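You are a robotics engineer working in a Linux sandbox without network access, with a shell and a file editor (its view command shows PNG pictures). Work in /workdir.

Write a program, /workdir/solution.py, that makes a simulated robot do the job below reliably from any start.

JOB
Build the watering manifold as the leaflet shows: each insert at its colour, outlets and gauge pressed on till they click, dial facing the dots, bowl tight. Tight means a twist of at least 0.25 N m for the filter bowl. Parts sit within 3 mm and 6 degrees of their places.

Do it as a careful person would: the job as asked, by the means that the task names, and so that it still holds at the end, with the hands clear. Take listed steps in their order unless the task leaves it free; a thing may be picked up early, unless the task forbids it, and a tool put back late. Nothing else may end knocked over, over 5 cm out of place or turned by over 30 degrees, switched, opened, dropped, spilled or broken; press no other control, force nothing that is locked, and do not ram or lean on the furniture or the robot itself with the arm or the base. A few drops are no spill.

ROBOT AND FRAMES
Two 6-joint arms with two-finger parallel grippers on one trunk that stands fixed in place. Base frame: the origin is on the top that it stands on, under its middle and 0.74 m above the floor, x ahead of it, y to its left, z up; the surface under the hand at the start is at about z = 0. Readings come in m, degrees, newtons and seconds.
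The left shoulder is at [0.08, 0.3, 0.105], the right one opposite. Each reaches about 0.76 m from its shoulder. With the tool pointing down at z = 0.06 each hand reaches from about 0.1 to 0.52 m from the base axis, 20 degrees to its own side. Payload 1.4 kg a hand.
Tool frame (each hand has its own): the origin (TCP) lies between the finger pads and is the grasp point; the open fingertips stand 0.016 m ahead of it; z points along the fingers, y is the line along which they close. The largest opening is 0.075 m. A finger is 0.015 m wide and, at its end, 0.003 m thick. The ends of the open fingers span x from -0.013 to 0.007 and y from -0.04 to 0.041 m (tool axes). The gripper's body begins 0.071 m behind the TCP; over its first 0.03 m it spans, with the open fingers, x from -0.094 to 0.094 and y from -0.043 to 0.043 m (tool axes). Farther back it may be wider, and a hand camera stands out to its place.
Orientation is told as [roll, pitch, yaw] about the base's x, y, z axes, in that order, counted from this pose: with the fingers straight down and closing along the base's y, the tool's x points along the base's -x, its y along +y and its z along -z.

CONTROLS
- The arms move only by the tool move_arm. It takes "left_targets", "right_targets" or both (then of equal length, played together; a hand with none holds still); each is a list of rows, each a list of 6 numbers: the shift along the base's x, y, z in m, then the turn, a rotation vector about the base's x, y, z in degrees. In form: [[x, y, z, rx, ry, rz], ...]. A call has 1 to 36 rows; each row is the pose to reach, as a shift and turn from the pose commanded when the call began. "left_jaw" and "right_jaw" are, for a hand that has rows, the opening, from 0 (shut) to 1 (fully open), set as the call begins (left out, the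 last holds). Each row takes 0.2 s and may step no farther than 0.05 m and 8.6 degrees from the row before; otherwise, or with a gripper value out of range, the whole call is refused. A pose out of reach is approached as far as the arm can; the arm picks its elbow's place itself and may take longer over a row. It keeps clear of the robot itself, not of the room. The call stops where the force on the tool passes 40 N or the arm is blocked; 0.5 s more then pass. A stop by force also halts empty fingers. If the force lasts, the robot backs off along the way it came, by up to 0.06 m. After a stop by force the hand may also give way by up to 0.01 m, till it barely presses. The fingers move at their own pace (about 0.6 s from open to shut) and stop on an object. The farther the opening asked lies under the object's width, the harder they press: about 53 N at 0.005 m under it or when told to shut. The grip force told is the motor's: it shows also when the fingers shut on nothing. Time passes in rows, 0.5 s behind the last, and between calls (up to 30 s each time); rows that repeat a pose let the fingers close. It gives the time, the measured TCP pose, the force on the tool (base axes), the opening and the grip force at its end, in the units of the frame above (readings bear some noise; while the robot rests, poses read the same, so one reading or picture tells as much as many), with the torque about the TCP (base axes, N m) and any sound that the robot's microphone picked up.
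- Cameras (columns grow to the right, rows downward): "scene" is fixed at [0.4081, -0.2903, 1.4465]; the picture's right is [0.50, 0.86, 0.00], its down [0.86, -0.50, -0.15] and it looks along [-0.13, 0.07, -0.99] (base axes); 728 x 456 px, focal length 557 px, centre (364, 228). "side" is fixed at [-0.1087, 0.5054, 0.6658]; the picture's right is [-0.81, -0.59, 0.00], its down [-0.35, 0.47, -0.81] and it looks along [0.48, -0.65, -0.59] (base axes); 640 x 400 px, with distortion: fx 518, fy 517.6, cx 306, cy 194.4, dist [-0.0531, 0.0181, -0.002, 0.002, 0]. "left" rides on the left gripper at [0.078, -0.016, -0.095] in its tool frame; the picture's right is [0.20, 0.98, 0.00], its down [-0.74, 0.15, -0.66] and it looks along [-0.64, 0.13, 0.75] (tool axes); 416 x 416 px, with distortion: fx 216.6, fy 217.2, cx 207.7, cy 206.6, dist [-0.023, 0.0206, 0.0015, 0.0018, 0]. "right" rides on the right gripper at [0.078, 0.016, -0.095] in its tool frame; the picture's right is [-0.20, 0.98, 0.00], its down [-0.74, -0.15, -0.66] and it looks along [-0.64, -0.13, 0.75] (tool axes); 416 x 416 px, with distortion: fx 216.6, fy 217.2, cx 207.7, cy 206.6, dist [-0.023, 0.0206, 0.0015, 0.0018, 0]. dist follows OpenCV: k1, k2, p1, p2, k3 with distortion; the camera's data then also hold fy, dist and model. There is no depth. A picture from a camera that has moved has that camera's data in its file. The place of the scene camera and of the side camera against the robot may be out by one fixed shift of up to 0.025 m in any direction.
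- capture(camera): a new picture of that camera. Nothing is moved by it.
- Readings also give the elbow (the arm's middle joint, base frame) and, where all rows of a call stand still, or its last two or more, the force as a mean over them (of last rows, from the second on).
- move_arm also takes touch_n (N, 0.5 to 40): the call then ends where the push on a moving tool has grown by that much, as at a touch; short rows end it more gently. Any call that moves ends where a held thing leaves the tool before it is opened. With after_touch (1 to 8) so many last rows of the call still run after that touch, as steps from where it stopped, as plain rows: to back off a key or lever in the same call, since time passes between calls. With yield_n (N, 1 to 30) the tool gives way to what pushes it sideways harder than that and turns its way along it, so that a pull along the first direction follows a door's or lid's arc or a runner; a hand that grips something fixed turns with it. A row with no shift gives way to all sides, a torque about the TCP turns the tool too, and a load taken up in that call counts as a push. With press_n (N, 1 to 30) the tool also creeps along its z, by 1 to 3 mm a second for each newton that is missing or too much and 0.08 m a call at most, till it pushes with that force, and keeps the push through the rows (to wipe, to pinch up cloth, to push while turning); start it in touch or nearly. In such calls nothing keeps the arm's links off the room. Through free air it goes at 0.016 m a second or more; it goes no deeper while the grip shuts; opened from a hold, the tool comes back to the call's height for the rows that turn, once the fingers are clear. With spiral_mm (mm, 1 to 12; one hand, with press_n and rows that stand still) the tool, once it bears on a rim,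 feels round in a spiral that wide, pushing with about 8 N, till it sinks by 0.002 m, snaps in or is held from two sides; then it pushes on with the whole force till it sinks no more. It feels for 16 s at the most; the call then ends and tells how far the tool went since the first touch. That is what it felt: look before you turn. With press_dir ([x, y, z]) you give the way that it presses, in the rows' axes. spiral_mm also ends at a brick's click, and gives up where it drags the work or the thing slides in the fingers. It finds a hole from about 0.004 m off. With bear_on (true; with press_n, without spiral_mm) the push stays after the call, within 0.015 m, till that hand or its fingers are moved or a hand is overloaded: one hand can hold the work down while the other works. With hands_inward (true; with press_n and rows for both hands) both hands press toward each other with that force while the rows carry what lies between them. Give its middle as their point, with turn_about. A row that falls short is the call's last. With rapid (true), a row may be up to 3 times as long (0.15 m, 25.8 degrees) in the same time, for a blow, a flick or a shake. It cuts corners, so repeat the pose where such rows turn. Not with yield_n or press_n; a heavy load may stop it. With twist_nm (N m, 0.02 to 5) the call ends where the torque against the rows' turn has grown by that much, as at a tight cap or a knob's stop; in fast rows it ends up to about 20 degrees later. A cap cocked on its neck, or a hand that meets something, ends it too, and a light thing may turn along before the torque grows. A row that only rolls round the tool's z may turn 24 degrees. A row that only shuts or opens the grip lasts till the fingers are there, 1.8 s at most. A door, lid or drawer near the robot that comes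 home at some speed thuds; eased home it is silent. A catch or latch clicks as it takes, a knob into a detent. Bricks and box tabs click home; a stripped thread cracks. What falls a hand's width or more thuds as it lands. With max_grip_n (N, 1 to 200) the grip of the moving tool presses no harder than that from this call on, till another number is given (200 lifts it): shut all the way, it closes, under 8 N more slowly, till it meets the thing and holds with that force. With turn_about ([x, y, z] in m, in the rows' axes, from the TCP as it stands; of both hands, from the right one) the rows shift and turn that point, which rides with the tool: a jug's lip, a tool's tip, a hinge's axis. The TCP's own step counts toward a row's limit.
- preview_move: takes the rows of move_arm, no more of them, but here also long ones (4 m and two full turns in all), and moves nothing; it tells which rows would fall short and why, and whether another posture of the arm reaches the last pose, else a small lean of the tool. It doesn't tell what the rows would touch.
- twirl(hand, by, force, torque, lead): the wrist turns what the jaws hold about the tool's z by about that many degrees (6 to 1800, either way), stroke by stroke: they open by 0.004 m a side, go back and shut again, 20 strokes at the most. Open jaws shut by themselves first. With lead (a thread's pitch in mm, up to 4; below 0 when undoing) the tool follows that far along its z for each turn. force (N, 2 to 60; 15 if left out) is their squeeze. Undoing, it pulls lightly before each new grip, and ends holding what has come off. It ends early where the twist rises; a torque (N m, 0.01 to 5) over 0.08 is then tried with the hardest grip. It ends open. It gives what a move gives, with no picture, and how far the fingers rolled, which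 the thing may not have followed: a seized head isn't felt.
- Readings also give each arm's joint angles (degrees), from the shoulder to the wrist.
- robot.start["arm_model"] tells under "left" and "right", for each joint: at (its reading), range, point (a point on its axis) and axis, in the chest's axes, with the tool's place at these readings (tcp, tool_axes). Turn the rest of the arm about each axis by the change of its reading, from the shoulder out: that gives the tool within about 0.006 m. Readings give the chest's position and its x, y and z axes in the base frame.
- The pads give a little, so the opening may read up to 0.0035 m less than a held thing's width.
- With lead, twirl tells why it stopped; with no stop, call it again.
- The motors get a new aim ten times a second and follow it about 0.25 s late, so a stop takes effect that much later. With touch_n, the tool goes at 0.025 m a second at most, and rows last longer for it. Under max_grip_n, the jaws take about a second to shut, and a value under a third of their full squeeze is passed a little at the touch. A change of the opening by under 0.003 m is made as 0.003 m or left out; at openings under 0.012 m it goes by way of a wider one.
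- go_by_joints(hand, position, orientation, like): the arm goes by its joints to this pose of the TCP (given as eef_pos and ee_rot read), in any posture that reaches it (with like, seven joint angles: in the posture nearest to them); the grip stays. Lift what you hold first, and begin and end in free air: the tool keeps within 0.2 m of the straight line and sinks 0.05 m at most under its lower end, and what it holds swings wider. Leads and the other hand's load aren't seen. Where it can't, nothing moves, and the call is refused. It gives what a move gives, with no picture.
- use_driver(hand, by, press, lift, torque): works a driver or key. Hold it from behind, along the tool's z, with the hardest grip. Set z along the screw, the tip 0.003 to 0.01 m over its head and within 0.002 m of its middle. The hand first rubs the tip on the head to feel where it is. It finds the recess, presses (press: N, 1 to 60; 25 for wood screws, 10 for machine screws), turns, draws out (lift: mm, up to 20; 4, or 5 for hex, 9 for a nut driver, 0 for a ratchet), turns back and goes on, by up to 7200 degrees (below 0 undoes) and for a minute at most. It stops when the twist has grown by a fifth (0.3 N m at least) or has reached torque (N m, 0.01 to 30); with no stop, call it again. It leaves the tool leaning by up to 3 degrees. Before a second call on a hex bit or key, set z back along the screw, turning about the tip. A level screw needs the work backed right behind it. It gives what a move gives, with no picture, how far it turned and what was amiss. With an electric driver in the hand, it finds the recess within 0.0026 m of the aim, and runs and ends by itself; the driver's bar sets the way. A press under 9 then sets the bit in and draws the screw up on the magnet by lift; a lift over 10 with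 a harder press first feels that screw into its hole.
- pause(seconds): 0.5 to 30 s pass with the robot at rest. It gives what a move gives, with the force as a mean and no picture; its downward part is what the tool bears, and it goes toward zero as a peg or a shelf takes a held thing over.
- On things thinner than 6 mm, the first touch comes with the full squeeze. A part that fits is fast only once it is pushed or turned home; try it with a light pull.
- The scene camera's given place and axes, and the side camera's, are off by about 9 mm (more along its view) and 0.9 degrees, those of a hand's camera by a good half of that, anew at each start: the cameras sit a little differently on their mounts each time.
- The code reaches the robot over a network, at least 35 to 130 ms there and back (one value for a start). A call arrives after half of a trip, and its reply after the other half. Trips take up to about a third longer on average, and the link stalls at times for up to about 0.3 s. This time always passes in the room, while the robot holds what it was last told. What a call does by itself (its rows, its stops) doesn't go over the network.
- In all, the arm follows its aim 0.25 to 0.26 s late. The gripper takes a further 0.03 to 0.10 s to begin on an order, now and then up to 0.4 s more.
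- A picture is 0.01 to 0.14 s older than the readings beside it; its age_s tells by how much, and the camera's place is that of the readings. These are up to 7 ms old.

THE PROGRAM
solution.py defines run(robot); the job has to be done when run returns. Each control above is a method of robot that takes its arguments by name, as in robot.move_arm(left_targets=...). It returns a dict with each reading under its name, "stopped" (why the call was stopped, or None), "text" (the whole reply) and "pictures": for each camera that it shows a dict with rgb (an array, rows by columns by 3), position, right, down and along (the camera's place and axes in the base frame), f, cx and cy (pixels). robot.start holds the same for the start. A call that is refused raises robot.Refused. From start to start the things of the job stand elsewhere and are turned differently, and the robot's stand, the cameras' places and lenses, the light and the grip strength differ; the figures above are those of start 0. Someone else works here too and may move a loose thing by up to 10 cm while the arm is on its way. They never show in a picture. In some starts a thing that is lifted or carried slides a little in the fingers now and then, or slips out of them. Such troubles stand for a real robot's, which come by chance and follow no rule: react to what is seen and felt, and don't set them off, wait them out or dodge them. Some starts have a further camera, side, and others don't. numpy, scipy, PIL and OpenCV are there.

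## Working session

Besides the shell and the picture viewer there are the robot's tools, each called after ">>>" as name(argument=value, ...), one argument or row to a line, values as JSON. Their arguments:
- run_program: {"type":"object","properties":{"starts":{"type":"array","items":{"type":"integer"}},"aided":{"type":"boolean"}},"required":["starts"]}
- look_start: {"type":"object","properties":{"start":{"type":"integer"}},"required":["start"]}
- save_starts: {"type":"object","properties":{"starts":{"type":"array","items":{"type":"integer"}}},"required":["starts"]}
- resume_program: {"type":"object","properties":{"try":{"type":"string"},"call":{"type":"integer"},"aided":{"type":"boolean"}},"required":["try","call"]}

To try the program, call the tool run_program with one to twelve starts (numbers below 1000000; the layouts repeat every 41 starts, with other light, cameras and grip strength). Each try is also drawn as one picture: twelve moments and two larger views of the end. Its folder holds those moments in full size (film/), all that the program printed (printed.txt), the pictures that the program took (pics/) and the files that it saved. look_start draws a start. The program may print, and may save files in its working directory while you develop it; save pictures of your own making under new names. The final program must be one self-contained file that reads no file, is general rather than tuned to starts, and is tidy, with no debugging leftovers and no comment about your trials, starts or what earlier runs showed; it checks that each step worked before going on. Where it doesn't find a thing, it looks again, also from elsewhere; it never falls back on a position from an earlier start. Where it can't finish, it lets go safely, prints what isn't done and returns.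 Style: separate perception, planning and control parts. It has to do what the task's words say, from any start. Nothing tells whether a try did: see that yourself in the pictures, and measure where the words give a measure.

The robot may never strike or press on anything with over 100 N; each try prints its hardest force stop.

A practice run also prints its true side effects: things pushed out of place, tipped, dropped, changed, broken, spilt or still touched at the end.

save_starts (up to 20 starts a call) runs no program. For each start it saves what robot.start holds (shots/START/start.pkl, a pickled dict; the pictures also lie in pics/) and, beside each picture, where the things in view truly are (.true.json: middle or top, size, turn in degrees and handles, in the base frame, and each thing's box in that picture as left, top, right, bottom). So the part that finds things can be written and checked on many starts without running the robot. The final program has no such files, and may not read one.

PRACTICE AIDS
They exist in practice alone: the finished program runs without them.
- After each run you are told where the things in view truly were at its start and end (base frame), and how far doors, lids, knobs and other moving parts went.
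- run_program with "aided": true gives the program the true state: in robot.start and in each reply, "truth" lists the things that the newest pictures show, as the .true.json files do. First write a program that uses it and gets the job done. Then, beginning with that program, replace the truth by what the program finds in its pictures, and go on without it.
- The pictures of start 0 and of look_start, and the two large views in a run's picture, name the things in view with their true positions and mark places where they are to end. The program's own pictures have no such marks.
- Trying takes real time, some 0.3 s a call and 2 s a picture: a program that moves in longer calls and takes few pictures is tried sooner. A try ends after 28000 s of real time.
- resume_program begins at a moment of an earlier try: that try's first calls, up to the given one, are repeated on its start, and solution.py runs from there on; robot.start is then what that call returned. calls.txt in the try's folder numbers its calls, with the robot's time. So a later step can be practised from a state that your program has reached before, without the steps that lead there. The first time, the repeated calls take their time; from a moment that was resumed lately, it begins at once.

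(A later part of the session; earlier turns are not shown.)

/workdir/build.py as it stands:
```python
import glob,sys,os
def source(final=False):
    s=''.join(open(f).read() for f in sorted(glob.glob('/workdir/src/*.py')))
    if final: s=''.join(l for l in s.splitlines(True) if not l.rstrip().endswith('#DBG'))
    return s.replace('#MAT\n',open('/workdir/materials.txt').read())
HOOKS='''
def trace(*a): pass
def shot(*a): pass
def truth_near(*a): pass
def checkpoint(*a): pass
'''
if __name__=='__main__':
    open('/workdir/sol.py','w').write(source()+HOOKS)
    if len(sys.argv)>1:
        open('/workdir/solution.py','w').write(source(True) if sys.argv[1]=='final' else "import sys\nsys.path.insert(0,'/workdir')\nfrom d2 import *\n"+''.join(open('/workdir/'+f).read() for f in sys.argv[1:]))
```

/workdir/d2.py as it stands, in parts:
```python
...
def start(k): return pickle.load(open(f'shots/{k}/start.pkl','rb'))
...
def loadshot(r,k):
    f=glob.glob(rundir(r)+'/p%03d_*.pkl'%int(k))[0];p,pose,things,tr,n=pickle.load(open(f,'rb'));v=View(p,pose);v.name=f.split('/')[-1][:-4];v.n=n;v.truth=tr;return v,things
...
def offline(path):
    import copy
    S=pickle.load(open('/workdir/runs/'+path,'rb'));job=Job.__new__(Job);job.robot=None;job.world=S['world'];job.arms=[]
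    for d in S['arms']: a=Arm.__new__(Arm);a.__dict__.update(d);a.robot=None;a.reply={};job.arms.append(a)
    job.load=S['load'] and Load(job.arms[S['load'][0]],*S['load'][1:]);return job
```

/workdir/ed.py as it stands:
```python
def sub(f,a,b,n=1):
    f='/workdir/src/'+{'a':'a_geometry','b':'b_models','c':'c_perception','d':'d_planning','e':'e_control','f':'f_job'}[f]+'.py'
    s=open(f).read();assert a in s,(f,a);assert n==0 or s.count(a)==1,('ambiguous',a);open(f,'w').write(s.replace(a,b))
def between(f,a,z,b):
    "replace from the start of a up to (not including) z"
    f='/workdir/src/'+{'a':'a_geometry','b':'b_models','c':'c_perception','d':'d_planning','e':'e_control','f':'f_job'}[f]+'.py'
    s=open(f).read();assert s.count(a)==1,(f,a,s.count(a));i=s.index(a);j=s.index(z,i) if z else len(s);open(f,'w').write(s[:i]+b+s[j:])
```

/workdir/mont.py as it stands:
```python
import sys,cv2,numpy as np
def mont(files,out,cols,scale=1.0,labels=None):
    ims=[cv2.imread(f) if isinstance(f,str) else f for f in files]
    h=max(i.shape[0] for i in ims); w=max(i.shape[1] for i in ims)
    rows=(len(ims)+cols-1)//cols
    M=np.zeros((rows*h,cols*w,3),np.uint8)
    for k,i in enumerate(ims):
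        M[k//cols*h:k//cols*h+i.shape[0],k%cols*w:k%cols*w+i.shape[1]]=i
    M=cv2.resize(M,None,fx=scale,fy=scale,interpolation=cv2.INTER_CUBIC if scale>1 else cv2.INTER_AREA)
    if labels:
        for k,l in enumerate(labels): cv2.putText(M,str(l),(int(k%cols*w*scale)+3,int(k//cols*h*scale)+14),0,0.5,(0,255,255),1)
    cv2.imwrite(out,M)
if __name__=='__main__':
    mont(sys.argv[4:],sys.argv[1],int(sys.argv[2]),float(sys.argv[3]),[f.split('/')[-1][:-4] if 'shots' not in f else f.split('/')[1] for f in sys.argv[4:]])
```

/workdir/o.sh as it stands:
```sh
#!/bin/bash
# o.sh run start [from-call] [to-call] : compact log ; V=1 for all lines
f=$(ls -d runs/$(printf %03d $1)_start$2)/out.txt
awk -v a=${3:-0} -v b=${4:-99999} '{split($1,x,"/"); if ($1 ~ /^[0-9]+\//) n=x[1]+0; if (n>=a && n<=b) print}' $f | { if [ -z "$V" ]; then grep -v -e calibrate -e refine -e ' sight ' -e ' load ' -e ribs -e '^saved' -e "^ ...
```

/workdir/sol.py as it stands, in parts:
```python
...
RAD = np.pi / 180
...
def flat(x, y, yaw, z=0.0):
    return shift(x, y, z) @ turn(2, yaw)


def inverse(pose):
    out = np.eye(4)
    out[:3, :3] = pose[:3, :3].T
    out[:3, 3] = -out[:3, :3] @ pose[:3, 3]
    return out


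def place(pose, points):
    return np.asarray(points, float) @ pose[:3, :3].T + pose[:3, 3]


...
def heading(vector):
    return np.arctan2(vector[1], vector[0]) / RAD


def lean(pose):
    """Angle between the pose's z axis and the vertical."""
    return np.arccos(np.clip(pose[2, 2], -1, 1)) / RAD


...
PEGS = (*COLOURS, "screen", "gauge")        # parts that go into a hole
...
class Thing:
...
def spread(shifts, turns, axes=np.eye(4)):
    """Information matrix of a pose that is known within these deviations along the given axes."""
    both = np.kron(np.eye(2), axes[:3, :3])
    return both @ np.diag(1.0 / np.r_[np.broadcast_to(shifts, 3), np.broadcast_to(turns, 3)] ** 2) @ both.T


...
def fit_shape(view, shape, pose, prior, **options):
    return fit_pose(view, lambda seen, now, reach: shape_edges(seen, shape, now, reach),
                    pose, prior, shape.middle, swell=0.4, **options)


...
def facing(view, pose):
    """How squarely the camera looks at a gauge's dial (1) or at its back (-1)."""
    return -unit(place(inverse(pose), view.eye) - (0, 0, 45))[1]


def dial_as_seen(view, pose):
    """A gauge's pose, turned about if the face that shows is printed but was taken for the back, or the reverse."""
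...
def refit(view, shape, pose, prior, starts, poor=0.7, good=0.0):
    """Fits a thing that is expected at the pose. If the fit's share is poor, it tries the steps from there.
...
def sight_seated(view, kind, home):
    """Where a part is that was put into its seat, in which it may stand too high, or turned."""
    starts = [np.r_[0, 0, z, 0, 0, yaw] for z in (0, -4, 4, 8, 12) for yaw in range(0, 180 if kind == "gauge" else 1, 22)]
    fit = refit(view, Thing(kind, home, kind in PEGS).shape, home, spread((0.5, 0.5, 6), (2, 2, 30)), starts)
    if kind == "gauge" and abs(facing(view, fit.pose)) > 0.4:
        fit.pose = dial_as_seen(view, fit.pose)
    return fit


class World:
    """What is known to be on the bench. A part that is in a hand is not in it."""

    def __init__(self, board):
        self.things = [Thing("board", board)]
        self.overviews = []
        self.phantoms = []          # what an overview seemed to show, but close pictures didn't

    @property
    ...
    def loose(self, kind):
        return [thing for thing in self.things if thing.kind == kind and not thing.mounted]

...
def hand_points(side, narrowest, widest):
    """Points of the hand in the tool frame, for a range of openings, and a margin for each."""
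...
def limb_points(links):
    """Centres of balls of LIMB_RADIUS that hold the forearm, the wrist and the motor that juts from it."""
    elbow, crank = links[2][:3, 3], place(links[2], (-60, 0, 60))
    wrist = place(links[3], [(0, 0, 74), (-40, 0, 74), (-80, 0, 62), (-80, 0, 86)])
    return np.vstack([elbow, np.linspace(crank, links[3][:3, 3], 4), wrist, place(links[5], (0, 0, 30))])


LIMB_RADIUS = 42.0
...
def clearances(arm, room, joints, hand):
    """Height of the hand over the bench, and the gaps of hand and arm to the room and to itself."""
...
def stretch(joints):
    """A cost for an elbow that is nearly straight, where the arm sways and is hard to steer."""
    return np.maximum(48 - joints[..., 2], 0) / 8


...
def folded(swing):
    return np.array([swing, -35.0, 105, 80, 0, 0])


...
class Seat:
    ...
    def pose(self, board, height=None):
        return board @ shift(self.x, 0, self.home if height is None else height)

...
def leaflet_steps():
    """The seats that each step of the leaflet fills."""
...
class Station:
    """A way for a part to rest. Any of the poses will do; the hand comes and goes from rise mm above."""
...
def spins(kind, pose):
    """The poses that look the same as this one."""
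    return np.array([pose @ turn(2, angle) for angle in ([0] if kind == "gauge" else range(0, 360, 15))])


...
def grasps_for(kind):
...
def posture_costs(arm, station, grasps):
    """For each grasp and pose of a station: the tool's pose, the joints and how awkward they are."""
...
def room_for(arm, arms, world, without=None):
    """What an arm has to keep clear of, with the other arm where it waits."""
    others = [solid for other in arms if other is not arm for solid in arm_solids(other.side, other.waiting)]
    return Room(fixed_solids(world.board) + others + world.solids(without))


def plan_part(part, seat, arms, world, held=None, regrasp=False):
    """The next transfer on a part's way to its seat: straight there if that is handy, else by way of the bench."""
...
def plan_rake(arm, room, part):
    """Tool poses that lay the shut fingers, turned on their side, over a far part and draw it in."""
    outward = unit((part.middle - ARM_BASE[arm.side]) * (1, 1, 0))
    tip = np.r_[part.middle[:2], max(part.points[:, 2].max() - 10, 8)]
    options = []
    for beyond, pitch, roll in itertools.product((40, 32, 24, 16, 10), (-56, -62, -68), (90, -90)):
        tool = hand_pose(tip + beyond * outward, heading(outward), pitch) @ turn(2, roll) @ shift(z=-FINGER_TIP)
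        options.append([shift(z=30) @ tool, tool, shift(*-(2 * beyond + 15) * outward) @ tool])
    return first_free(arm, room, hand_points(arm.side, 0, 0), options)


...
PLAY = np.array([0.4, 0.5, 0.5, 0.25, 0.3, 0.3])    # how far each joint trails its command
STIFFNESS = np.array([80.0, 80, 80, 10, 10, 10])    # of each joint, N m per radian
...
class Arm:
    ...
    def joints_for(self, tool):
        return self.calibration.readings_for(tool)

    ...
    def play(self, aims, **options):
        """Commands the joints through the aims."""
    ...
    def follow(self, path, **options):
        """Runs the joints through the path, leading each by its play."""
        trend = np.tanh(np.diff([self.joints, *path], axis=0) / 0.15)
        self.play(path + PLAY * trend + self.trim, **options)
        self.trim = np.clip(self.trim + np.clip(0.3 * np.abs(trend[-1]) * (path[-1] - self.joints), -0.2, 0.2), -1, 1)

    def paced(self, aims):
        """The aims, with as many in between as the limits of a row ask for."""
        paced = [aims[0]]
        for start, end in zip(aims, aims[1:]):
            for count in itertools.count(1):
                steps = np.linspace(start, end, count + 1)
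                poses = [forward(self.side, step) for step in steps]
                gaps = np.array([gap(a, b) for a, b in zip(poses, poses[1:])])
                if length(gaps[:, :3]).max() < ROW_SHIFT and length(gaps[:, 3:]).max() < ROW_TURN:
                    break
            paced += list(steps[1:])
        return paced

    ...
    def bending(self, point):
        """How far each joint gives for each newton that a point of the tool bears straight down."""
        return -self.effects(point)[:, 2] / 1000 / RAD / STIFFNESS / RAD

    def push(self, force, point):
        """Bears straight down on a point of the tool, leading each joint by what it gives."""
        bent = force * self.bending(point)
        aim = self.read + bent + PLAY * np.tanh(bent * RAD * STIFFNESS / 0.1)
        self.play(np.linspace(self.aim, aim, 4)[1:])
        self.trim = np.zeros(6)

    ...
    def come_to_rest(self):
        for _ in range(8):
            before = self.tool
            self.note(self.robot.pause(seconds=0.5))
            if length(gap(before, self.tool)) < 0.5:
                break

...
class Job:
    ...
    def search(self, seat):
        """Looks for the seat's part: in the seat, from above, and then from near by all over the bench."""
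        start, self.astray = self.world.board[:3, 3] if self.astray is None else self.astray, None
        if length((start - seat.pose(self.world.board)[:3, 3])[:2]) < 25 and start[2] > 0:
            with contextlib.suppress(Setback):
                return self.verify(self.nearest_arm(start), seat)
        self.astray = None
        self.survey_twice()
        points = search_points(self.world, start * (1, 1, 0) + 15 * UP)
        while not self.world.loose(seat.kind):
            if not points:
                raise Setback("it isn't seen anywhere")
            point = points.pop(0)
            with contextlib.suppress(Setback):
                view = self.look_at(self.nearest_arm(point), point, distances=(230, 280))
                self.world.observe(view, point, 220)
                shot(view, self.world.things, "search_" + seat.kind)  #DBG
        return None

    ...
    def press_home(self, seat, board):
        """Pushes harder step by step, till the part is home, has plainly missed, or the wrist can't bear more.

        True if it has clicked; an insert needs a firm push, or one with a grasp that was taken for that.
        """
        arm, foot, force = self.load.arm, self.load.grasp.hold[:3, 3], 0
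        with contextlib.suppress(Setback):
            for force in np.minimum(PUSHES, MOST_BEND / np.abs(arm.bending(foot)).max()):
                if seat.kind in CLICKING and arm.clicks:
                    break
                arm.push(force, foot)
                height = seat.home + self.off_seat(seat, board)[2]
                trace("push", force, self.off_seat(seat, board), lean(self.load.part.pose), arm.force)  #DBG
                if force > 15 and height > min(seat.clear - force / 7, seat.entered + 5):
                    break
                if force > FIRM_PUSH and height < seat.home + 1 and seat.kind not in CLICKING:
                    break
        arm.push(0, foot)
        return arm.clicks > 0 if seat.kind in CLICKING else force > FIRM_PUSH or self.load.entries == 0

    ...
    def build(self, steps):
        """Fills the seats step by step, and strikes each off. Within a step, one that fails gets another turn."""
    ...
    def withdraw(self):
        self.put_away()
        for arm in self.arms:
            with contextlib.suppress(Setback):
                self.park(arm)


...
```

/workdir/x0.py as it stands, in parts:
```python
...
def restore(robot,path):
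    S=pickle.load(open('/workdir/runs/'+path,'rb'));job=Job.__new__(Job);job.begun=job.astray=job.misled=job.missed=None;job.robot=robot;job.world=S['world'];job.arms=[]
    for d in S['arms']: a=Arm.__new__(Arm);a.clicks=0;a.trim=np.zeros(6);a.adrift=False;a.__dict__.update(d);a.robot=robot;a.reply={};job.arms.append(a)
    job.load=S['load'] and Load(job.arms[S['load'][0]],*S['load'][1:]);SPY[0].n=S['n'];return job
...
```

```bash
cd /workdir; cp -r src src_bak35; cat ed.py; cat > /tmp/e.py <<'E'
from ed import *
sub('e','''    def push(self, force, point):
        """Bears straight down on a point of the tool, leading each joint by what it gives."""
        bent = force * self.bending(point)
        aim = self.read + bent + PLAY * np.tanh(bent * RAD * STIFFNESS / 0.1)
''','''    def push(self, force, point, roll=None):
        """Bears straight down on a point of the tool, leading each joint by what it gives.

        The last joint is steered back to the roll if one is given, so that the part isn't turned.
        """
        bent = force * self.bending(point)
        aim = self.read + bent + PLAY * np.tanh(bent * RAD * STIFFNESS / 0.1)
        if roll is not None:
            aim[5] += 1.5 * (roll - self.read[5])
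''')
sub('f','''        arm, foot, force = self.load.arm, self.load.grasp.hold[:3, 3], 0
''','''        arm, foot, force = self.load.arm, self.load.grasp.hold[:3, 3], 0
        roll = arm.read[5] if seat.kind == "gauge" else None
''')
sub('f','arm.push(force, foot)\n','arm.push(force, foot, roll)\n')
sub('f','''        arm.push(0, foot)
''','''        with contextlib.suppress(Setback):
            arm.push(0, foot)
''')
between('c','    starts = [np.r_[0, 0, z, 0, 0, yaw] for z in (0, -4, 4, 8, 12)','class World:','''    shape = Thing(kind, home, kind in PEGS).shape
    starts = [np.r_[0, 0, z, 0, 0, yaw] for z in (0, -4, 4, 8, 12) for yaw in range(0, 180 if kind == "gauge" else 1, 22)]
    fit = refit(view, shape, home, spread((0.5, 0.5, 6), (2, 2, 30)), starts)
    if kind == "gauge":
        local = inverse(home) @ fit.pose
        upright = fit_shape(view, shape, home @ flat(0, 0, heading(local[:, 0]), local[2, 3]),
                            spread((0.7, 0.7, 6), (0.4, 0.4, 30)), reaches=(4, 3, 2, 2))
        fit = upright if upright.share > fit.share - 0.12 else fit
        if abs(facing(view, fit.pose)) > 0.4:
            fit.pose = dial_as_seen(view, fit.pose)
    return fit


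''')
sub('d','''    """Centres of balls of LIMB_RADIUS that hold the forearm, the wrist and the motor that juts from it."""
''','''    """Centres of balls of LIMB_RADIUS that hold the elbow, the forearm, the wrist and the motor that juts from it."""
''')
sub('d','''    return np.vstack([elbow, np.linspace(crank, links[3][:3, 3], 4), wrist, place(links[5], (0, 0, 30))])
''','''    underside = place(links[1], [(50, 0, 264), (45, 0, 200)])
    return np.vstack([elbow, np.linspace(crank, links[3][:3, 3], 4), wrist, place(links[5], (0, 0, 30)), underside])
''')
E
./py /tmp/e.py; grep -n "limb_points" src/*.py; sed -n '/^def sight_seated/,/^class World/p' src/c_perception.py; python3 build.py
cat > /tmp/a.py <<'E'
from d2 import *
import sol
sol.trace=lambda*a:None
job=offline('035_start317/state_filter_bowl.pkl' if 0 else '035_start317/state_filter_screen.pkl');seat=leaflet_steps()[4][0]
for a in job.arms: a.waiting=folded(-55 if a.side=='right' else 20)
for k in(113,115):
  v,th=loadshot('35:317',k);w=job.world;w.things=th
  p=w.loose('bowl')[0];print(p.middle,p.pose[:3,2],[(t.kind,t.middle,t.pose[:2,0]) for t in th if t.kind=='case'])
  t0=time.time();tr=plan_part(p,seat,job.arms,w);print(tr and (tr.arm.side,tr.cost,tr.chain,tr.arm.joints_for(tr.pick)),time.time()-t0)
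  for arm in job.arms:
    room=room_for(arm,job.arms,w,p);gs=grasps_for('bowl');st=Station(spins('bowl',p.pose))
    tools,joints,cost=posture_costs(arm,st,gs);res=[]
    for g in range(len(gs)):
        for k in np.flatnonzero(np.isfinite(cost[g])):
            h,gaps=clearances(arm,room,joints[g,k],hand_points(arm.side,gs[g].width,gs[g].opening));res.append((min(gaps.min(),h),gaps.min(),h,gs[g].tilt,cost[g,k],*joints[g,k]))
    res.sort(reverse=True);print(arm.side,len(res))
    for r in res[:6]:print(np.array(r))
E
./py /tmp/a.py
```

```text
def sub(f,a,b,n=1):
    f='/workdir/src/'+{'a':'a_geometry','b':'b_models','c':'c_perception','d':'d_planning','e':'e_control','f':'f_job'}[f]+'.py'
    s=open(f).read();assert a in s,(f,a);assert n==0 or s.count(a)==1,('ambiguous',a);open(f,'w').write(s.replace(a,b))
def between(f,a,z,b):
    "replace from the start of a up to (not including) z"
    f='/workdir/src/'+{'a':'a_geometry','b':'b_models','c':'c_perception','d':'d_planning','e':'e_control','f':'f_job'}[f]+'.py'
    s=open(f).read();assert s.count(a)==1,(f,a,s.count(a));i=s.index(a);j=s.index(z,i) if z else len(s);open(f,'w').write(s[:i]+b+s[j:])
src/d_planning.py:32:def limb_points(links):
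src/d_planning.py:62:    balls = np.vstack([np.linspace(links[1][:3, 3], links[2][:3, 3], 4), limb_points(links)])
src/d_planning.py:72:    points, limbs = place(links[-1], local), limb_points(links)
def sight_seated(view, kind, home):
    """Where a part is that was put into its seat, in which it may stand too high, or turned."""
    shape = Thing(kind, home, kind in PEGS).shape
    starts = [np.r_[0, 0, z, 0, 0, yaw] for z in (0, -4, 4, 8, 12) for yaw in range(0, 180 if kind == "gauge" else 1, 22)]
    fit = refit(view, shape, home, spread((0.5, 0.5, 6), (2, 2, 30)), starts)
    if kind == "gauge":
        local = inverse(home) @ fit.pose
        upright = fit_shape(view, shape, home @ flat(0, 0, heading(local[:, 0]), local[2, 3]),
                            spread((0.7, 0.7, 6), (0.4, 0.4, 30)), reaches=(4, 3, 2, 2))
        fit = upright if upright.share > fit.share - 0.12 else fit
        if abs(facing(view, fit.pose)) > 0.4:
            fit.pose = dial_as_seen(view, fit.pose)
    return fit


class World:
[588.07  68.77  25.12] [-0.43  0.9  -0.  ] [('case', array([411.63, 216.65,  57.5 ]), array([ 1.  , -0.02]))]
('right', np.float64(15.157301142254429), [('r', -122, 90), ('r', -50, 0), ('r', -12, 0)], array([ 29.54,  65.02,  33.46,  46.06, -32.02, -86.7 ])) 2.0879266262054443
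right 4
[   3.53    8.44    3.53 -122.      3.55   29.54   65.02   33.46   46.06  -32.02  -86.7 ]
[   3.46    4.92    3.46 -122.      3.71   32.43   65.71   32.32   45.1   -30.46  -83.89]
[   2.03    8.44    2.03 -122.      3.55   29.54   65.02   33.46   46.06  -32.02  -86.7 ]
[   1.96    4.92    1.96 -122.      3.71   32.43   65.71   32.32   45.1   -30.46  -83.89]
left 114
[-27.76 -27.76   4.21  70.     1.61 -30.71  50.3   60.6   35.   -11.3   42.5 ]
[-27.76 -27.76   2.71  70.     1.61 -30.71  50.3   60.6   35.   -11.3   42.5 ]
[-34.7  -34.7  -22.15  40.     1.62 -21.28  39.42  97.04 -11.43  17.13  48.46]
[-34.7  -34.7  -22.15  40.     1.62 -21.28  39.42  97.04 -11.43  17.13  48.46]
[-37.66 -37.66 -16.59  40.     0.88 -18.66  42.66  86.03   4.43  26.02  41.44]
[-37.66 -37.66 -16.59  40.     0.88 -18.66  42.66  86.03   4.43  26.02  41.44]
[669.28 117.45  25.59] [-0.59  0.8  -0.  ] [('case', array([411.63, 216.65,  57.5 ]), array([ 1.  , -0.02]))]
None 4.01882004737854
right 0
left 48
[-22.08 -22.08 -20.33  34.     0.07  -9.56  60.1   55.16  17.55  35.45  28.23]
[-22.08 -22.08 -20.33  34.     0.07  -9.56  60.1   55.16  17.55  35.45  28.23]
[-27.8  -27.8   -8.15  40.     0.77 -10.45  64.78  42.49  31.41  31.87  30.91]
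[-27.8  -27.8   -8.15  40.     0.77 -10.45  64.78  42.49  31.41  31.87  30.91]
[-28.93 -28.93 -19.53  34.     2.72  -7.43  71.32  32.88  34.52  44.6   20.69]
[-28.93 -28.93 -19.53  34.     2.72  -7.43  71.32  32.88  34.52  44.6   20.69]
```

```bash
cd /workdir; cat > /tmp/e.py <<'E'
from ed import *
sub('e','''        self.play(path + PLAY * trend + self.trim, **options)
''','''        self.play(path + PLAY * trend + self.trim, **options)
        if stretch(path[-1]) > 0.7:
            self.come_to_rest()
''')
sub('e','''        """The aims, with as many in between as the limits of a row ask for."""''','''        """The aims, with as many in between as the limits of a row ask for, and more where the arm would sway."""''')
sub('e','''            paced += list(steps[1:])
''','''            for a, b in zip(steps, steps[1:]):
                paced += list(np.linspace(a, b, int(np.abs(b - a)[1:3].max() * stretch(b) / 1.5) + 2)[1:])
''')
sub('d','''    for beyond, pitch, roll in itertools.product((40, 32, 24, 16, 10), (-56, -62, -68), (90, -90)):''','''    for beyond, pitch, roll in itertools.product((40, 32, 24, 16, 10), (-56, -62, -68, -48, -40), (90, -90)):''')
sub('f','> 600\n            tools','> 540\n            tools')
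E
./py /tmp/e.py; python3 build.py; grep -a "rake" runs/035_start301/out.txt; grep -a "^saved" runs/035_start301/out.txt | tr '\n' ' '; grep -a "^saved" runs/035_start317/out.txt | tr '\n' ' '; ls runs/035_start301/*.jpg | sed -n 85,110p | tr '\n' ' '; cat t31.py
```

```text
697/1040s rake right [739.2  -2.9  14.8] [747.6   0.8  25.6] [-5.1  0.4 -9.9  1.7 -1.4  2.4]
708/1072s rake right [727.7 -13.2  14.7] [750.8  -3.3  25.6] [-4.8 -0.6 -8.8  1.7 -1.5  2.3]
723/1115s rake right [682.5 -29.4  14.7] [707.1 -18.7  28.5] [-3.9  1.8 -8.2  1.5 -0.8  2.7]
saved prep 37 saved blue_insert 107 saved yellow_insert 153 saved red_insert 222 saved white_insert 327 saved green_insert 384 saved outlet_blue_dot 432 saved outlet_yellow_dot 516 saved outlet_red_dot 625 saved outlet_white_dot 688 saved outlet_green_dot 862 saved seal_ring 931 saved filter_screen 1021 saved filter_bowl 1213 saved gauge 1314 saved prep 35 saved blue_insert 129 saved yellow_insert 173 saved red_insert 217 saved white_insert 274 saved green_insert 318 saved outlet_blue_dot 363 saved outlet_yellow_dot 408 saved outlet_red_dot 452 saved outlet_white_dot 501 saved outlet_green_dot 574 saved seal_ring 610 saved filter_screen 657 runs/035_start301/p085_load.jpg runs/035_start301/p086_verify.jpg runs/035_start301/p087_verify.jpg runs/035_start301/p088_pregrasp.jpg runs/035_start301/p089_verify.jpg runs/035_start301/p090_inspect_outlet.jpg runs/035_start301/p091_pregrasp.jpg runs/035_start301/p092_inspect_outlet.jpg runs/035_start301/p093_inspect_outlet.jpg runs/035_start301/p094_pregrasp.jpg runs/035_start301/p095_load.jpg runs/035_start301/p096_load.jpg runs/035_start301/p097_load.jpg runs/035_start301/p098_load.jpg runs/035_start301/p099_verify.jpg runs/035_start301/p100_inspect_outlet.jpg runs/035_start301/p101_inspect_outlet.jpg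 runs/035_start301/p102_inspect_outlet.jpg runs/035_start301/p103_inspect_outlet.jpg runs/035_start301/p104_inspect_outlet.jpg runs/035_start301/p105_pregrasp.jpg runs/035_start301/p106_load.jpg runs/035_start301/p107_load.jpg runs/035_start301/p108_pregrasp.jpg runs/035_start301/p109_load.jpg runs/035_start301/p110_load.jpg # planner + viewpoint + route feasibility for whole chains on the saved worlds
from d2 import *
import sys,sol
W=pickle.load(open('worlds.pkl','rb'))
class FArm:
    def __init__(s,side):
        s.side=side;s.calibration=Calibration(side,np.eye(4));s.reluctance=0 if side=='right' else 2.5;s.joints=s.waiting=folded(-55 if side=='right' else 20)
        S=start(0);s.calibration=Calibration(side,inverse(told_tool(S,side))@told_camera(S['pictures'][side]))
    def joints_for(s,T): return s.calibration.readings_for(T)
def one(k):
    w=W[k];w.overviews=[w.overview];arms=[FArm('right'),FArm('left')];out=[];t0=time.time()
    for seat in sum(leaflet_steps(),[]):
        parts=w.loose(seat.kind)
        if parts:
            p=parts[0];chain=[]
            for hop in range(4):
                tr=plan_part(p,seat,arms,w)
                if tr is None: out.append('%s:NONE@%s'%(seat.kind,p.middle.round()));break
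                a=tr.arm;room=room_for(a,arms,w);hand=hand_points(a.side,60,60)
                if hop==0:
                    q=next(viewpoints(a,room,p.middle,hand,slant=15),None)
                    if q is None: out.append('%s:NOVIEW@%s'%(seat.kind,p.middle.round()))
                    else:
                        a.joints=a.waiting
                        if plan_route(a,room,q,hand) is None: out.append('%s:NOROUTE to view'%seat.kind)
                        a.joints=q
                o=round(min(tr.grasp.opening+20,75));goal=a.joints_for(backed(tr.pick,25))
                if plan_route(a,room,goal,hand_points(a.side,o,o)) is None: out.append('%s:NOROUTE to pick'%seat.kind)
                w.things.remove(p);room=room_for(a,arms,w);pts,m=hand_points(a.side,round(tr.grasp.width),round(tr.grasp.width));held=place(tr.grasp.hold,SHAPES[p.kind].points[::4]);hand=np.vstack([pts,held]),np.r_[m,np.ones(len(held))]
                a.joints=goal;put=a.joints_for(shift(z=tr.station.rise)@tr.put)
                if plan_route(a,room,put,hand) is None: out.append('%s:NOROUTE to put'%seat.kind)
                a.joints=put;chain.append('%s%d'%(a.side[0],tr.grasp.tilt))
                p=Thing(p.kind,tr.put@tr.grasp.hold);w.things.append(p)
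                if tr.is_last: break
            else: out.append('%s:LOOP'%seat.kind)
            w.things.remove(p)
            if len(chain)>1 and seat.kind!='outlet' or len(chain)>2: out.append(seat.kind[:3]+':'+'>'.join(chain))
        w.things.append(Thing(seat.kind,seat.pose(w.board),mounted=True))
    print(k,'%.0fs'%(time.time()-t0),' | '.join(out),flush=True)
if __name__=='__main__':
    from multiprocessing import Pool
    Pool(2).map(one,list(map(int,sys.argv[1:])) or range(41),1)
```

```bash
cd /workdir; cat > /tmp/a.py <<'E'
from d2 import *
import sol
sol.trace=lambda*a:None
job=offline('035_start301/state_outlet_white_dot.pkl');seat=leaflet_steps()[1][0]
for k in(100,101,102,103,104):
  v,th=loadshot('35:301',k);w=job.world;w.things=th
  p=w.loose('outlet')[0];print(p.middle,lean(p.pose))
  tr=plan_part(p,seat,job.arms,w);print(tr and (tr.arm.side,tr.cost,tr.chain,tr.arm.joints_for(tr.pick)))
  for arm in job.arms:
    t=plan_rake(arm,room_for(arm,job.arms,w,p),p);print(arm.side,t and arm.joints_for(np.array(t)))
E
./py /tmp/a.py; V=1 ./o.sh 35 301 688 760 | grep -v "refine\|agreement" | cut -c1-200
```

```text
[739.17  -2.85  14.81] 89.99506282720336
None
right [[ 19.41  77.06  31.12   4.9   -5.77  92.32]
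 [ 19.42  79.42  33.17   0.49  -5.76  92.33]
 [ 18.92  59.05  74.72 -20.68  -6.22  92.14]]
left [[-28.42  73.87  31.44  10.79  -4.24  88.25]
 [-28.43  75.39  35.2    5.5   -4.24  88.25]
 [-29.03  55.77  74.43 -14.04  -4.77  87.96]]
[727.69 -13.22  14.74] 89.93613505323479
None
right [[ 19.03  78.15  28.93   6.    -5.76  92.32]
 [ 19.04  80.38  31.23   1.47  -5.75  92.33]
 [ 18.25  52.99  87.11 -26.99  -6.48  92.02]]
left [[-29.61  70.42  38.35   7.33  -4.3   88.2 ]
 [-29.61  72.41  41.24   2.45  -4.31  88.19]
 [-30.23  54.49  76.95 -15.28  -4.85  87.9 ]]
[727.69 -13.22  14.74] 89.93613505323479
None
right None
left [[-20.95  68.91  36.15  17.04   3.14 -87.32]
 [-20.95  70.12  40.58  11.39   3.14 -87.32]
 [-20.72  58.39  63.69   0.05   3.33 -87.19]]
[682.55 -29.38  14.74] 89.87961429026731
None
right [[ 19.04  63.68  46.97  14.54  -5.59  91.39]
 [ 19.06  65.52  50.26   9.41  -5.58  91.39]
 [ 18.17  42.85  93.83 -11.44  -6.32  90.89]]
left [[-23.76  67.43  39.07  15.6    3.1  -87.38]
 [-23.77  68.86  43.1   10.14   3.1  -87.39]
 [-23.08  44.63  89.9  -12.36   3.67 -86.99]]
[634.11 -47.43  14.73] 89.98463622600286
('right', np.float64(19.012645486822862), [('r', 5, 90), ('l', 54, 0)], array([26.02, 63.11, 39.37, 40.45, 10.35, 18.96]))
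right [[ 18.85  48.71  75.39   1.11  -5.96  91.14]
 [ 18.87  51.54  77.47  -3.79  -5.95  91.14]
 [ 17.77  33.85 110.15 -18.72  -6.85  90.52]]
left [[-36.09  64.02  33.61  40.67  -3.26  86.34]
 [-36.11  63.47  41.5   33.33  -3.27  86.33]
 [-36.62  48.56  69.5   20.3   -3.59  85.93]]
688/1005s sight (87 0.989 [1.2 0.2 0.3 0 0.2 0.2])
688/1005s verify outlet at the white dot [0.5 1.1 -1.5 0.4 -2.3 17.3] 84 0.724 ((insert [425 42 58.] 0 21) (insert [475 42 59.] 3 17) (outlet [425 42 69.] 0 -109))
saved outlet_white_dot 688
688/1005s ===== outlet at the green dot
697/1040s rake right [739.2 -2.9 14.8] [747.6 0.8 25.6] [-5.1 0.4 -9.9 1.7 -1.4 2.4]
708/1072s rake right [727.7 -13.2 14.7] [750.8 -3.3 25.6] [-4.8 -0.6 -8.8 1.7 -1.5 2.3]
723/1115s rake right [682.5 -29.4 14.7] [707.1 -18.7 28.5] [-3.9 1.8 -8.2 1.5 -0.8 2.7]
730/1135s fetch [634.1 -47.4 14.7] 90 11.6 ((r 5 90) (r 46 0)) [-1 -27 4.] 67
735/1150s pregrasp [3.3 -2.4 -0.3 1 0.1 2.2] 130 0.828
743/1158s reached [0 0.] [-1.9 -0.8 0.9 -0.4 0.8 -0.1] [-2.9 -1.2 2.5]
744/1159s gripped 52.6
747/1162s load [0.8 -1.2 -0.6 -1.3 0.3 -0.8] 122 0.731 52.6
747/1162s deliver 8.24 ((r 33 90) (r 46 0))
750/1169s load [0.7 -1.2 -0.4 -1.2 0.5 -0.6] 140 0.838 52.6
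757/1176s set down [0.8 -0.7 -0.6 -0.6 -0.6 -0.] [0.8 -1.3 5.3]
759/1178s fetch [490 -180 14.8] 90 4.11 ((r 46 0)) [-22.6 0 30.8] 43
```

```bash
cd /workdir; cat > /tmp/a.py <<'E'
from d2 import *
import sol
sol.trace=lambda*a:None
job=offline('035_start301/state_outlet_white_dot.pkl');seat=leaflet_steps()[1][4]
v,th=loadshot('35:301',104);w=job.world;w.things=th
p=w.loose('outlet')[0];lp=sol.limb_points
for f in(lp,lambda l:lp(l)[:-2]):
  sol.limb_points=f
  tr=plan_part(p,seat,job.arms,w);print(tr and (tr.arm.side,tr.cost,tr.chain,tr.arm.joints_for(tr.pick)))
E
./py /tmp/a.py
```

```text
('right', np.float64(11.614819859964939), [('r', 5, 90), ('r', 46, 0)], array([26.02, 63.11, 39.37, 40.45, 10.35, 18.96]))
('right', np.float64(11.614819858456976), [('r', 5, 90), ('r', 46, 0)], array([26.02, 63.11, 39.37, 40.45, 10.35, 18.96]))
```

```bash
cd /workdir; cat > xr.py <<'E'
def main(robot):
    if robot.start['t']>1500:
        job=restore(robot,'035_start301/state_gauge.pkl')
        steps=leaflet_steps()[-1:];seat=steps[0][0];seat.fast=True
        job.world.things=[t for t in job.world.things if t.kind!='gauge'];job.astray=seat.pose(job.world.board)[:3,3]
    else:
        job=restore(robot,'035_start317/state_filter_screen.pkl')
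        steps=leaflet_steps()[-2:]
    job.build(steps);job.withdraw();print('left',steps)
E
python3 build.py x0.py xr.py
```

```text
(no output)
```

>>> resume_program(
  try="035_start317",
  call=657,
  aided=true,
)

```text
start 317: the program ran to its end; ended at 1508 s after 355 calls; force stops 0; side effects: none; picture: runs/036_start317/film.png
truly, at the start (base frame, m): blue flow insert middle [0.357, -0.528, 0.009], turned -29.0 degrees; yellow flow insert middle [0.441, -0.331, 0.014], turned -149.0 degrees; red flow insert middle [0.345, -0.554, 0.014], turned -65.0 degrees; white flow insert middle [0.502, -0.498, 0.014], turned -129.0 degrees; green flow insert middle [0.343, -0.435, 0.014], turned -8.0 degrees; filter screen middle [0.156, -0.236, 0.035], turned -15.0 degrees; seal ring middle [0.151, -0.039, 0.011], turned -69.0 degrees; barbed outlet middle [0.214, -0.543, 0.015], turned -5.0 degrees; barbed outlet middle [0.105, -0.563, 0.015], turned 170.0 degrees; barbed outlet middle [0.289, -0.56, 0.027], turned -70.0 degrees; barbed outlet middle [0.216, -0.672, 0.015], turned 116.0 degrees; barbed outlet middle [0.497, -0.562, 0.015], turned 32.0 degrees; filter bowl middle [0.552, 0.006, 0.025], turned 129.0 degrees; pressure gauge middle [0.416, -0.14, 0.01], turned -153.0 degrees; tool case middle [0.42, 0.22, 0.058], turned 179.0 degrees; insert strip middle [0.39, -0.44, 0.009], turned -90.0 degrees
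truly, at the end (base frame, m): blue flow insert middle [0.292, -0.275, 0.058], turned 128.0 degrees; yellow flow insert middle [0.292, -0.325, 0.058], turned -145.0 degrees; red flow insert middle [0.292, -0.375, 0.058], turned -71.0 degrees; white flow insert middle [0.292, -0.425, 0.058], turned -136.0 degrees; green flow insert middle [0.292, -0.475, 0.058], turned -56.0 degrees; filter screen middle [0.292, -0.155, 0.077], turned 83.0 degrees; seal ring middle [0.292, -0.155, 0.045], turned -114.0 degrees; barbed outlet middle [0.292, -0.375, 0.069], turned -151.0 degrees; barbed outlet middle [0.292, -0.425, 0.069], turned -150.0 degrees; barbed outlet middle [0.292, -0.275, 0.069], turned -26.0 degrees; barbed outlet middle [0.292, -0.475, 0.069], turned -145.0 degrees; barbed outlet middle [0.292, -0.325, 0.069], turned -119.0 degrees; filter bowl middle [0.292, -0.155, 0.087], turned 129.0 degrees; pressure gauge middle [0.292, -0.22, 0.079], turned -90.0 degrees; tool case middle [0.42, 0.22, 0.058], turned 179.0 degrees; insert strip middle [0.391, -0.44, 0.009], turned -90.0 degrees
```

>>> resume_program(
  try="035_start301",
  call=1314,
  aided=true,
)

```text
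start 301: the program ran to its end; ended at 2021 s after 96 calls; force stops 2, the hardest at 56 N; side effects: none; picture: runs/037_start301/film.png
truly, at the start (base frame, m): blue flow insert middle [0.382, 0.254, 0.014], turned -143.0 degrees; yellow flow insert middle [0.297, 0.153, 0.014], turned 105.0 degrees; red flow insert middle [0.579, 0.054, 0.014], turned 66.0 degrees; white flow insert middle [0.458, 0.156, 0.02], turned 1.0 degrees; green flow insert middle [0.416, 0.155, 0.02], turned 1.0 degrees; filter screen middle [0.123, -0.144, 0.035], turned -142.0 degrees; seal ring middle [0.011, 0.122, 0.011], turned 3.0 degrees; barbed outlet middle [0.611, -0.058, 0.015], turned 154.0 degrees; barbed outlet middle [0.726, 0.007, 0.015], turned -100.0 degrees; barbed outlet middle [0.488, -0.036, 0.016], turned -109.0 degrees; barbed outlet middle [0.644, 0.088, 0.015], turned -14.0 degrees; barbed outlet middle [0.627, 0.173, 0.015], turned 130.0 degrees; filter bowl middle [0.144, 0.186, 0.025], turned 33.0 degrees; pressure gauge middle [0.285, 0.214, 0.01], turned -77.0 degrees; leaflet middle [0.401, 0.409, 0.133], turned -1.0 degrees; insert strip middle [0.458, 0.156, 0.009], turned 1.0 degrees
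truly, at the end (base frame, m): blue flow insert middle [0.275, 0.042, 0.058], turned -176.0 degrees; yellow flow insert middle [0.325, 0.042, 0.058], turned 110.0 degrees; red flow insert middle [0.375, 0.042, 0.058], turned 75.0 degrees; white flow insert middle [0.425, 0.042, 0.058], turned 21.0 degrees; green flow insert middle [0.475, 0.042, 0.059], turned 17.0 degrees; filter screen middle [0.155, 0.042, 0.077], turned -90.0 degrees; seal ring middle [0.156, 0.042, 0.045], turned 97.0 degrees; barbed outlet middle [0.375, 0.042, 0.069], turned -103.0 degrees; barbed outlet middle [0.475, 0.042, 0.069], turned -68.0 degrees; barbed outlet middle [0.325, 0.042, 0.069], turned -35.0 degrees; barbed outlet middle [0.275, 0.042, 0.069], turned 76.0 degrees; barbed outlet middle [0.425, 0.042, 0.069], turned -109.0 degrees; filter bowl middle [0.155, 0.042, 0.087], turned 180.0 degrees; pressure gauge middle [0.22, 0.042, 0.079], turned 1.0 degrees; leaflet middle [0.401, 0.409, 0.133], turned -1.0 degrees; ring rest middle [0.009, 0.122, 0.006], turned 4.0 degrees
```

```bash
cd /workdir; V=1 ./o.sh 36 317 657 900 | grep -v "refine\|agreement\|ribs\|calibrate\|  turn" | cut -c1-200 | head -70; echo; V=1 ./o.sh 37 301 | grep -v "refine\|agreement" | cut -c1-200
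```

```text
657/0s ===== filter bowl
715/1049s fetch [539.2 3 25.3] 90 10.6 ((l 54 0) (r -12 0)) [-43.1 0 40.6] 62
720/1058s pregrasp [0 0 0 0 0 0.] 0 0
filter bowl: it isn't where it was seen
720/1058s SETBACK it isn't where it was seen 
728/1086s rake right [588.7 69 25.2] [610.7 84.3 49.6] [-0.1 -1.5 2.6 0.1 -0.2 -0.2]
738/1117s rake right [536.6 36.2 25.2] [558.4 51.6 49.6] [0.3 -1.6 -1 0.3 0.3 -0.1]
744/1136s fetch [481.4 -3.1 25.4] 90 11.1 ((r 90 90) (r 54 0) (r -12 0)) [-53 0 10.] 62
748/1144s pregrasp [-0.4 1.1 1.1 -0.2 -0.1 0.6] 136 0.819
753/1149s reached [0 0.] [-0.1 0.6 1.6 0.1 -0.5 -0.1] [0 1.1 0.1]
754/1150s gripped 48.1
757/1153s load [0.2 -0.5 -0.4 0 0.5 0.4] 127 0.718 48.1
757/1153s deliver 10.1 ((r 89 90) (r 54 0) (r -12 0))
760/1163s load [0.3 -0.5 -0.3 0 0 0.3] 130 0.734 48.1
766/1168s set down [-0.8 -0.4 0.7 -0.1 -0.1 0.] [-0.1 -0.5 0.2]
768/1171s fetch [270 -640 25.4] 90 6.07 ((r 54 0) (r -12 0)) [-43.1 0 40.6] 62
772/1176s pregrasp [-3.4 0.8 -0.2 -1 -0.6 -0.1] 130 0.73
778/1182s reached [0 0.] [0.2 -0.3 1 -0.1 0 0.] [1.3 -0.7 1.5]
779/1183s gripped 48
782/1186s load [0.6 0 -0.4 -0.8 2.1 -0.8] 138 0.734 48
782/1186s deliver 6.12 ((r 52 0) (r -12 0))
786/1194s load [0.5 -0.6 -0.6 0.1 1.5 0.] 144 0.778 47.9
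792/1200s set down [2 -0.1 0.4 0.4 -0.9 -0.5] [-0.2 0.8 0.9]
794/1203s fetch [110 -560 38.5] 0 2.41 ((r -12 0)) [9.8 0 60.9] 62
798/1210s pregrasp [-0.4 -1.8 -0.5 -0.4 0.1 1.2] 142 0.835
801/1213s reached [0 0.] [0.5 0.7 -0.4 0.2 0 0.2] [0.5 0 1.7]
802/1215s gripped 47.7
805/1217s load [0 -0.1 0 0.4 -1.5 -0.1] 148 0.831 47.7
805/1217s deliver 2.42 ((r -10 0))
808/1224s load [0.1 -0.1 -0.3 0.3 -1.3 -0.1] 135 0.763 47.7
808/1224s sight (104 0.86 [0.1 -0.1 -0.2 -0.1 -0.2 -0.1])
811/1226s load [0 -0.1 -0.1 0.3 -1.3 -0.1] 134 0.761 47.7
811/1226s sight (98 0.852 [0.1 0.3 0.4 0.1 -0.2 0.1])
818/1232s load [0.1 -0.1 -0.3 0.4 -1.4 -0.] 136 0.773 47.7
818/1232s sight (93 0.823 [-0.2 0.1 -0.1 0 0.1 -0.1])
818/1232s aligned [0.3 0.2 -0.3 0.1 -0.1 -0.]
835/1249s lowered [1 -0.6 8.4] [1.7 1 7.1]
838/1251s load [-0.4 -0.3 0.2 0.6 -2.2 -0.1] 142 0.807 47.7
838/1251s sight (90 0.849 [0 -0.8 0.2 -0.2 0 -0.2])
838/1251s fastened [-0.1 0.5 8.1]
842/1258s turn 240 -0.04 63.8 0 [2.8 2.5 0.7]
847/1264s turn 200 0.09 48.4 14.6 [-1.2 -0.6 -0.2]
848/1266s turn 160 0.05 48.4 14.4 [-1 -1.5 -1.1]
849/1268s turn 120 0.04 48.4 14.1 [2.1 0.3 1.6]
850/1270s turn 79.9 0.07 48.4 14.7 [-0.4 0.7 -0.5]
851/1272s turn 39.9 0.02 48.4 14.4 [0.5 0.1 0.9]
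852/1273s turn 23.9 0.04 48.4 14.3 [0.9 1.3 1.2]
854/1281s turn 240 -0.02 63.4 0 [0.8 2.6 0.6]
859/1288s turn 200 0.11 47.9 12.7 [-1.6 -2.8 0.9]
860/1289s turn 160 0.11 47.9 13 [-3.4 -1.5 -0.2]
861/1291s turn 120 0.07 47.9 13.3 [-0.9 -0.9 0.4]
862/1293s turn 79.9 0.06 47.9 13.2 [4.5 1.6 2.4]
863/1295s turn 39.9 0.04 47.9 12.8 [1.1 0.8 2.4]
864/1296s turn 23.9 0.09 47.9 13 [1.7 0.4 1.1]
866/1304s turn 240 -0.05 63.8 0.1 [0.9 1.5 -0.4]
869/1309s turn 200 0.09 48.6 14.9 [-2.7 -1.5 -0.2]
870/1311s turn 160 0.05 48.6 14 [-1.1 -1.9 -0.3]
871/1312s turn 120 0.08 48.4 13.9 [1.2 0.8 -0.4]
872/1314s turn 79.9 0.09 48.6 14.5 [1.6 -0.1 3.6]
873/1316s turn 39.9 0.06 48.6 14.5 [0.4 -1.5 1.]
874/1317s turn 23.9 0.07 48.4 14.6 [1.8 0 2.5]
876/1325s turn 240 -0.01 63.4 0 [1.2 2.6 0.9]
882/1332s turn 200 0.09 48 11.6 [-2.2 -2.8 0.3]
883/1334s turn 160 0.11 47.9 11.6 [-2.6 -2.9 0.3]
884/1336s turn 120 0.08 47.9 11.2 [-0.9 -0.3 -0.6]
885/1338s turn 79.9 0.09 47.9 11.5 [1.8 0.6 0.5]
886/1340s turn 39.9 0.05 47.9 11.5 [-0.8 0.2 1.1]
887/1341s turn 23.9 0.04 47.9 10.9 [0.5 0.6 3.]
889/1349s turn 240 -0.03 63.9 0 [0 0.9 -0.8]
892/1354s turn 200 0.08 48.4 15.9 [-1.9 -1.5 -0.2]

1314/0s ===== gauge
1319/1911s sight (28 1 [-0.1 0.6 0.7 0.1 -0.2 0.1])
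1319/1911s dial 0.718 0.07202311
1319/1911s verify gauge [0 -0.2 0.4 -0.1 0 7.3] 49 0.662 ((gauge [220 42 79.] 0 7))
1322/1917s sight (168 0.884 [0.6 0.5 -1.2 0.2 0.1 -0.])
1322/1917s dial 0.626 0.04614053
1322/1917s verify gauge [0.2 0 1.7 -0.1 0 7.6] 95 0.819 ((gauge [220 42 79.] 0 7))
1322/1917s fetch [231.8 37.5 79.] 0.115 2.68 ((r -12 0)) [8.4 0 54.] 33
1326/1923s pregrasp [1.6 -0.5 -0.3 -0.4 0 -1.2] 50 0.769
1334/1930s reached [0 0.] [-1.7 -3.8 -5.1 -0.6 0.4 2.1] [-0.2 1.8 -0.6]
1335/1931s gripped 19.4
1337/1932s load [0.6 -0.1 0.2 0.2 -0.3 -0.1] 38.6 0.908 19.4
1337/1932s sight None
1337/1932s turn in -8.08 [1.8 -0.1 1.3] [-0.8 -0.4 0.1]
1340/1935s load [0.9 -0.2 -0.1 0.1 -0.2 -0.5] 38.8 0.884 19.1
1340/1935s sight None
1340/1935s turn in -6.35 [1.2 -0.1 1.] [0 0.3 1.5]
1342/1937s push 5 [0.7 -0.1 -0.1] 0.419 [2.1 3.3 14.9]
1343/1938s push 10 [0.2 -0.2 -0.5] 0.401 [2.1 0.5 19.1]
1344/1940s push 16 [-0.4 -1.8 -3.1] 0.618 [1 0.2 24.2]
1345/1941s push 22 [-0.6 -2.5 -7.4] 1.11 [3 -1 30.2]
1346/1942s push 28 [-0.7 -2.7 -8.2] 1.21 [1.1 -1 36.3]
 # 1347 move_arm {'stopped': 'stopped in row 3 (right hand): the force on the tool passed its limit at 42 N (the readings are from after the stop); the commanded pose is 
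1350/1946s load [0.5 -0.1 0 0 -0.2 -0.3] 35 0.886 19.1
1350/1946s sight None
1350/1946s fastened [1.6 0.7 0.7]
1357/1955s sight (112 0.918 [-0.5 0.3 -0.1 -0.2 0.3 0.2])
1357/1955s dial 0.763 0.052408822
1357/1955s verify gauge [-0.2 0 1.5 -0.1 0 6.6] 82 0.641 ((gauge [220 42 79.] 0 7))
1360/1961s sight (27 0.964 [-0.2 0.5 0.6 0.1 -0.1 0.1])
1360/1961s dial 0.708 0.06400214
1360/1961s verify gauge [0.1 -0.2 0.6 -0.1 0 7.3] 55 0.696 ((gauge [220 42 79.] 0 7))
1360/1961s fetch [231.7 37.3 78.] 0.121 2.68 ((r -12 0)) [8.4 0 54.] 33
1365/1971s pregrasp [3.6 0.1 -1.8 0.8 0.1 2.9] 39.7 0.681
1370/1976s reached [0 0.] [0 0.1 -1.5 0 0.2 -0.1] [0.6 0.5 0.6]
1371/1977s gripped 19.4
1374/1980s load [1.5 -0.3 -1.7 -0.3 -1.1 0.2] 42.4 0.831 19.4
1374/1980s deliver 2.46 ((r -11 0))
 # 1375 move_arm {'heard': 'pop'}
1377/1983s load [2.2 -0.2 -1.1 -0.3 -1.3 -0.1] 54.7 0.904 19.1
1377/1983s sight (45 0.776 [0.2 0.7 0.4 0.2 0.2 0.])
1380/1985s load [2.3 -0.2 -1.3 -0.2 -1.3 0.] 54.6 0.886 19.1
1380/1985s sight (37 0.685 [0.3 0.1 0.6 0.1 0.1 -0.2])
1387/1991s load [2.1 -0.1 -1.2 -0.4 -1.3 0.1] 53.5 0.839 19.1
1387/1991s sight (28 0.56 [0.2 0.2 0.3 0.1 0.1 0.])
1392/1996s aligned [-0.7 -0.1 -1 -0.1 0.1 0.1]
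1397/2001s lowered [-1.4 -0.1 0.3] [0.7 2.1 6.]
1398/2002s push 5 [-1.3 -1 -0.8] 0.222 [-0.3 -1.7 9.5]
1399/2003s push 10 [-1.7 -0.9 -1.4] 0.132 [1.2 0 15.6]
 # 1400 move_arm {'heard': 'snap'}
1400/2005s push 16 [-0.4 -1.2 -3.8] 0.357 [1.7 -2.3 21.4]
1408/2015s sight (133 0.911 [-0.7 0.7 -1.1 0 0.2 0.1])
1408/2015s dial 0.733 0.049319774
1408/2015s verify gauge [0.3 0 1.8 -0.1 -0.1 0.8] 90 0.714 ((gauge [220 42 79.] 0 1))
saved gauge 1408
left [[]]
END 1410 2021.1 4.511245998
```

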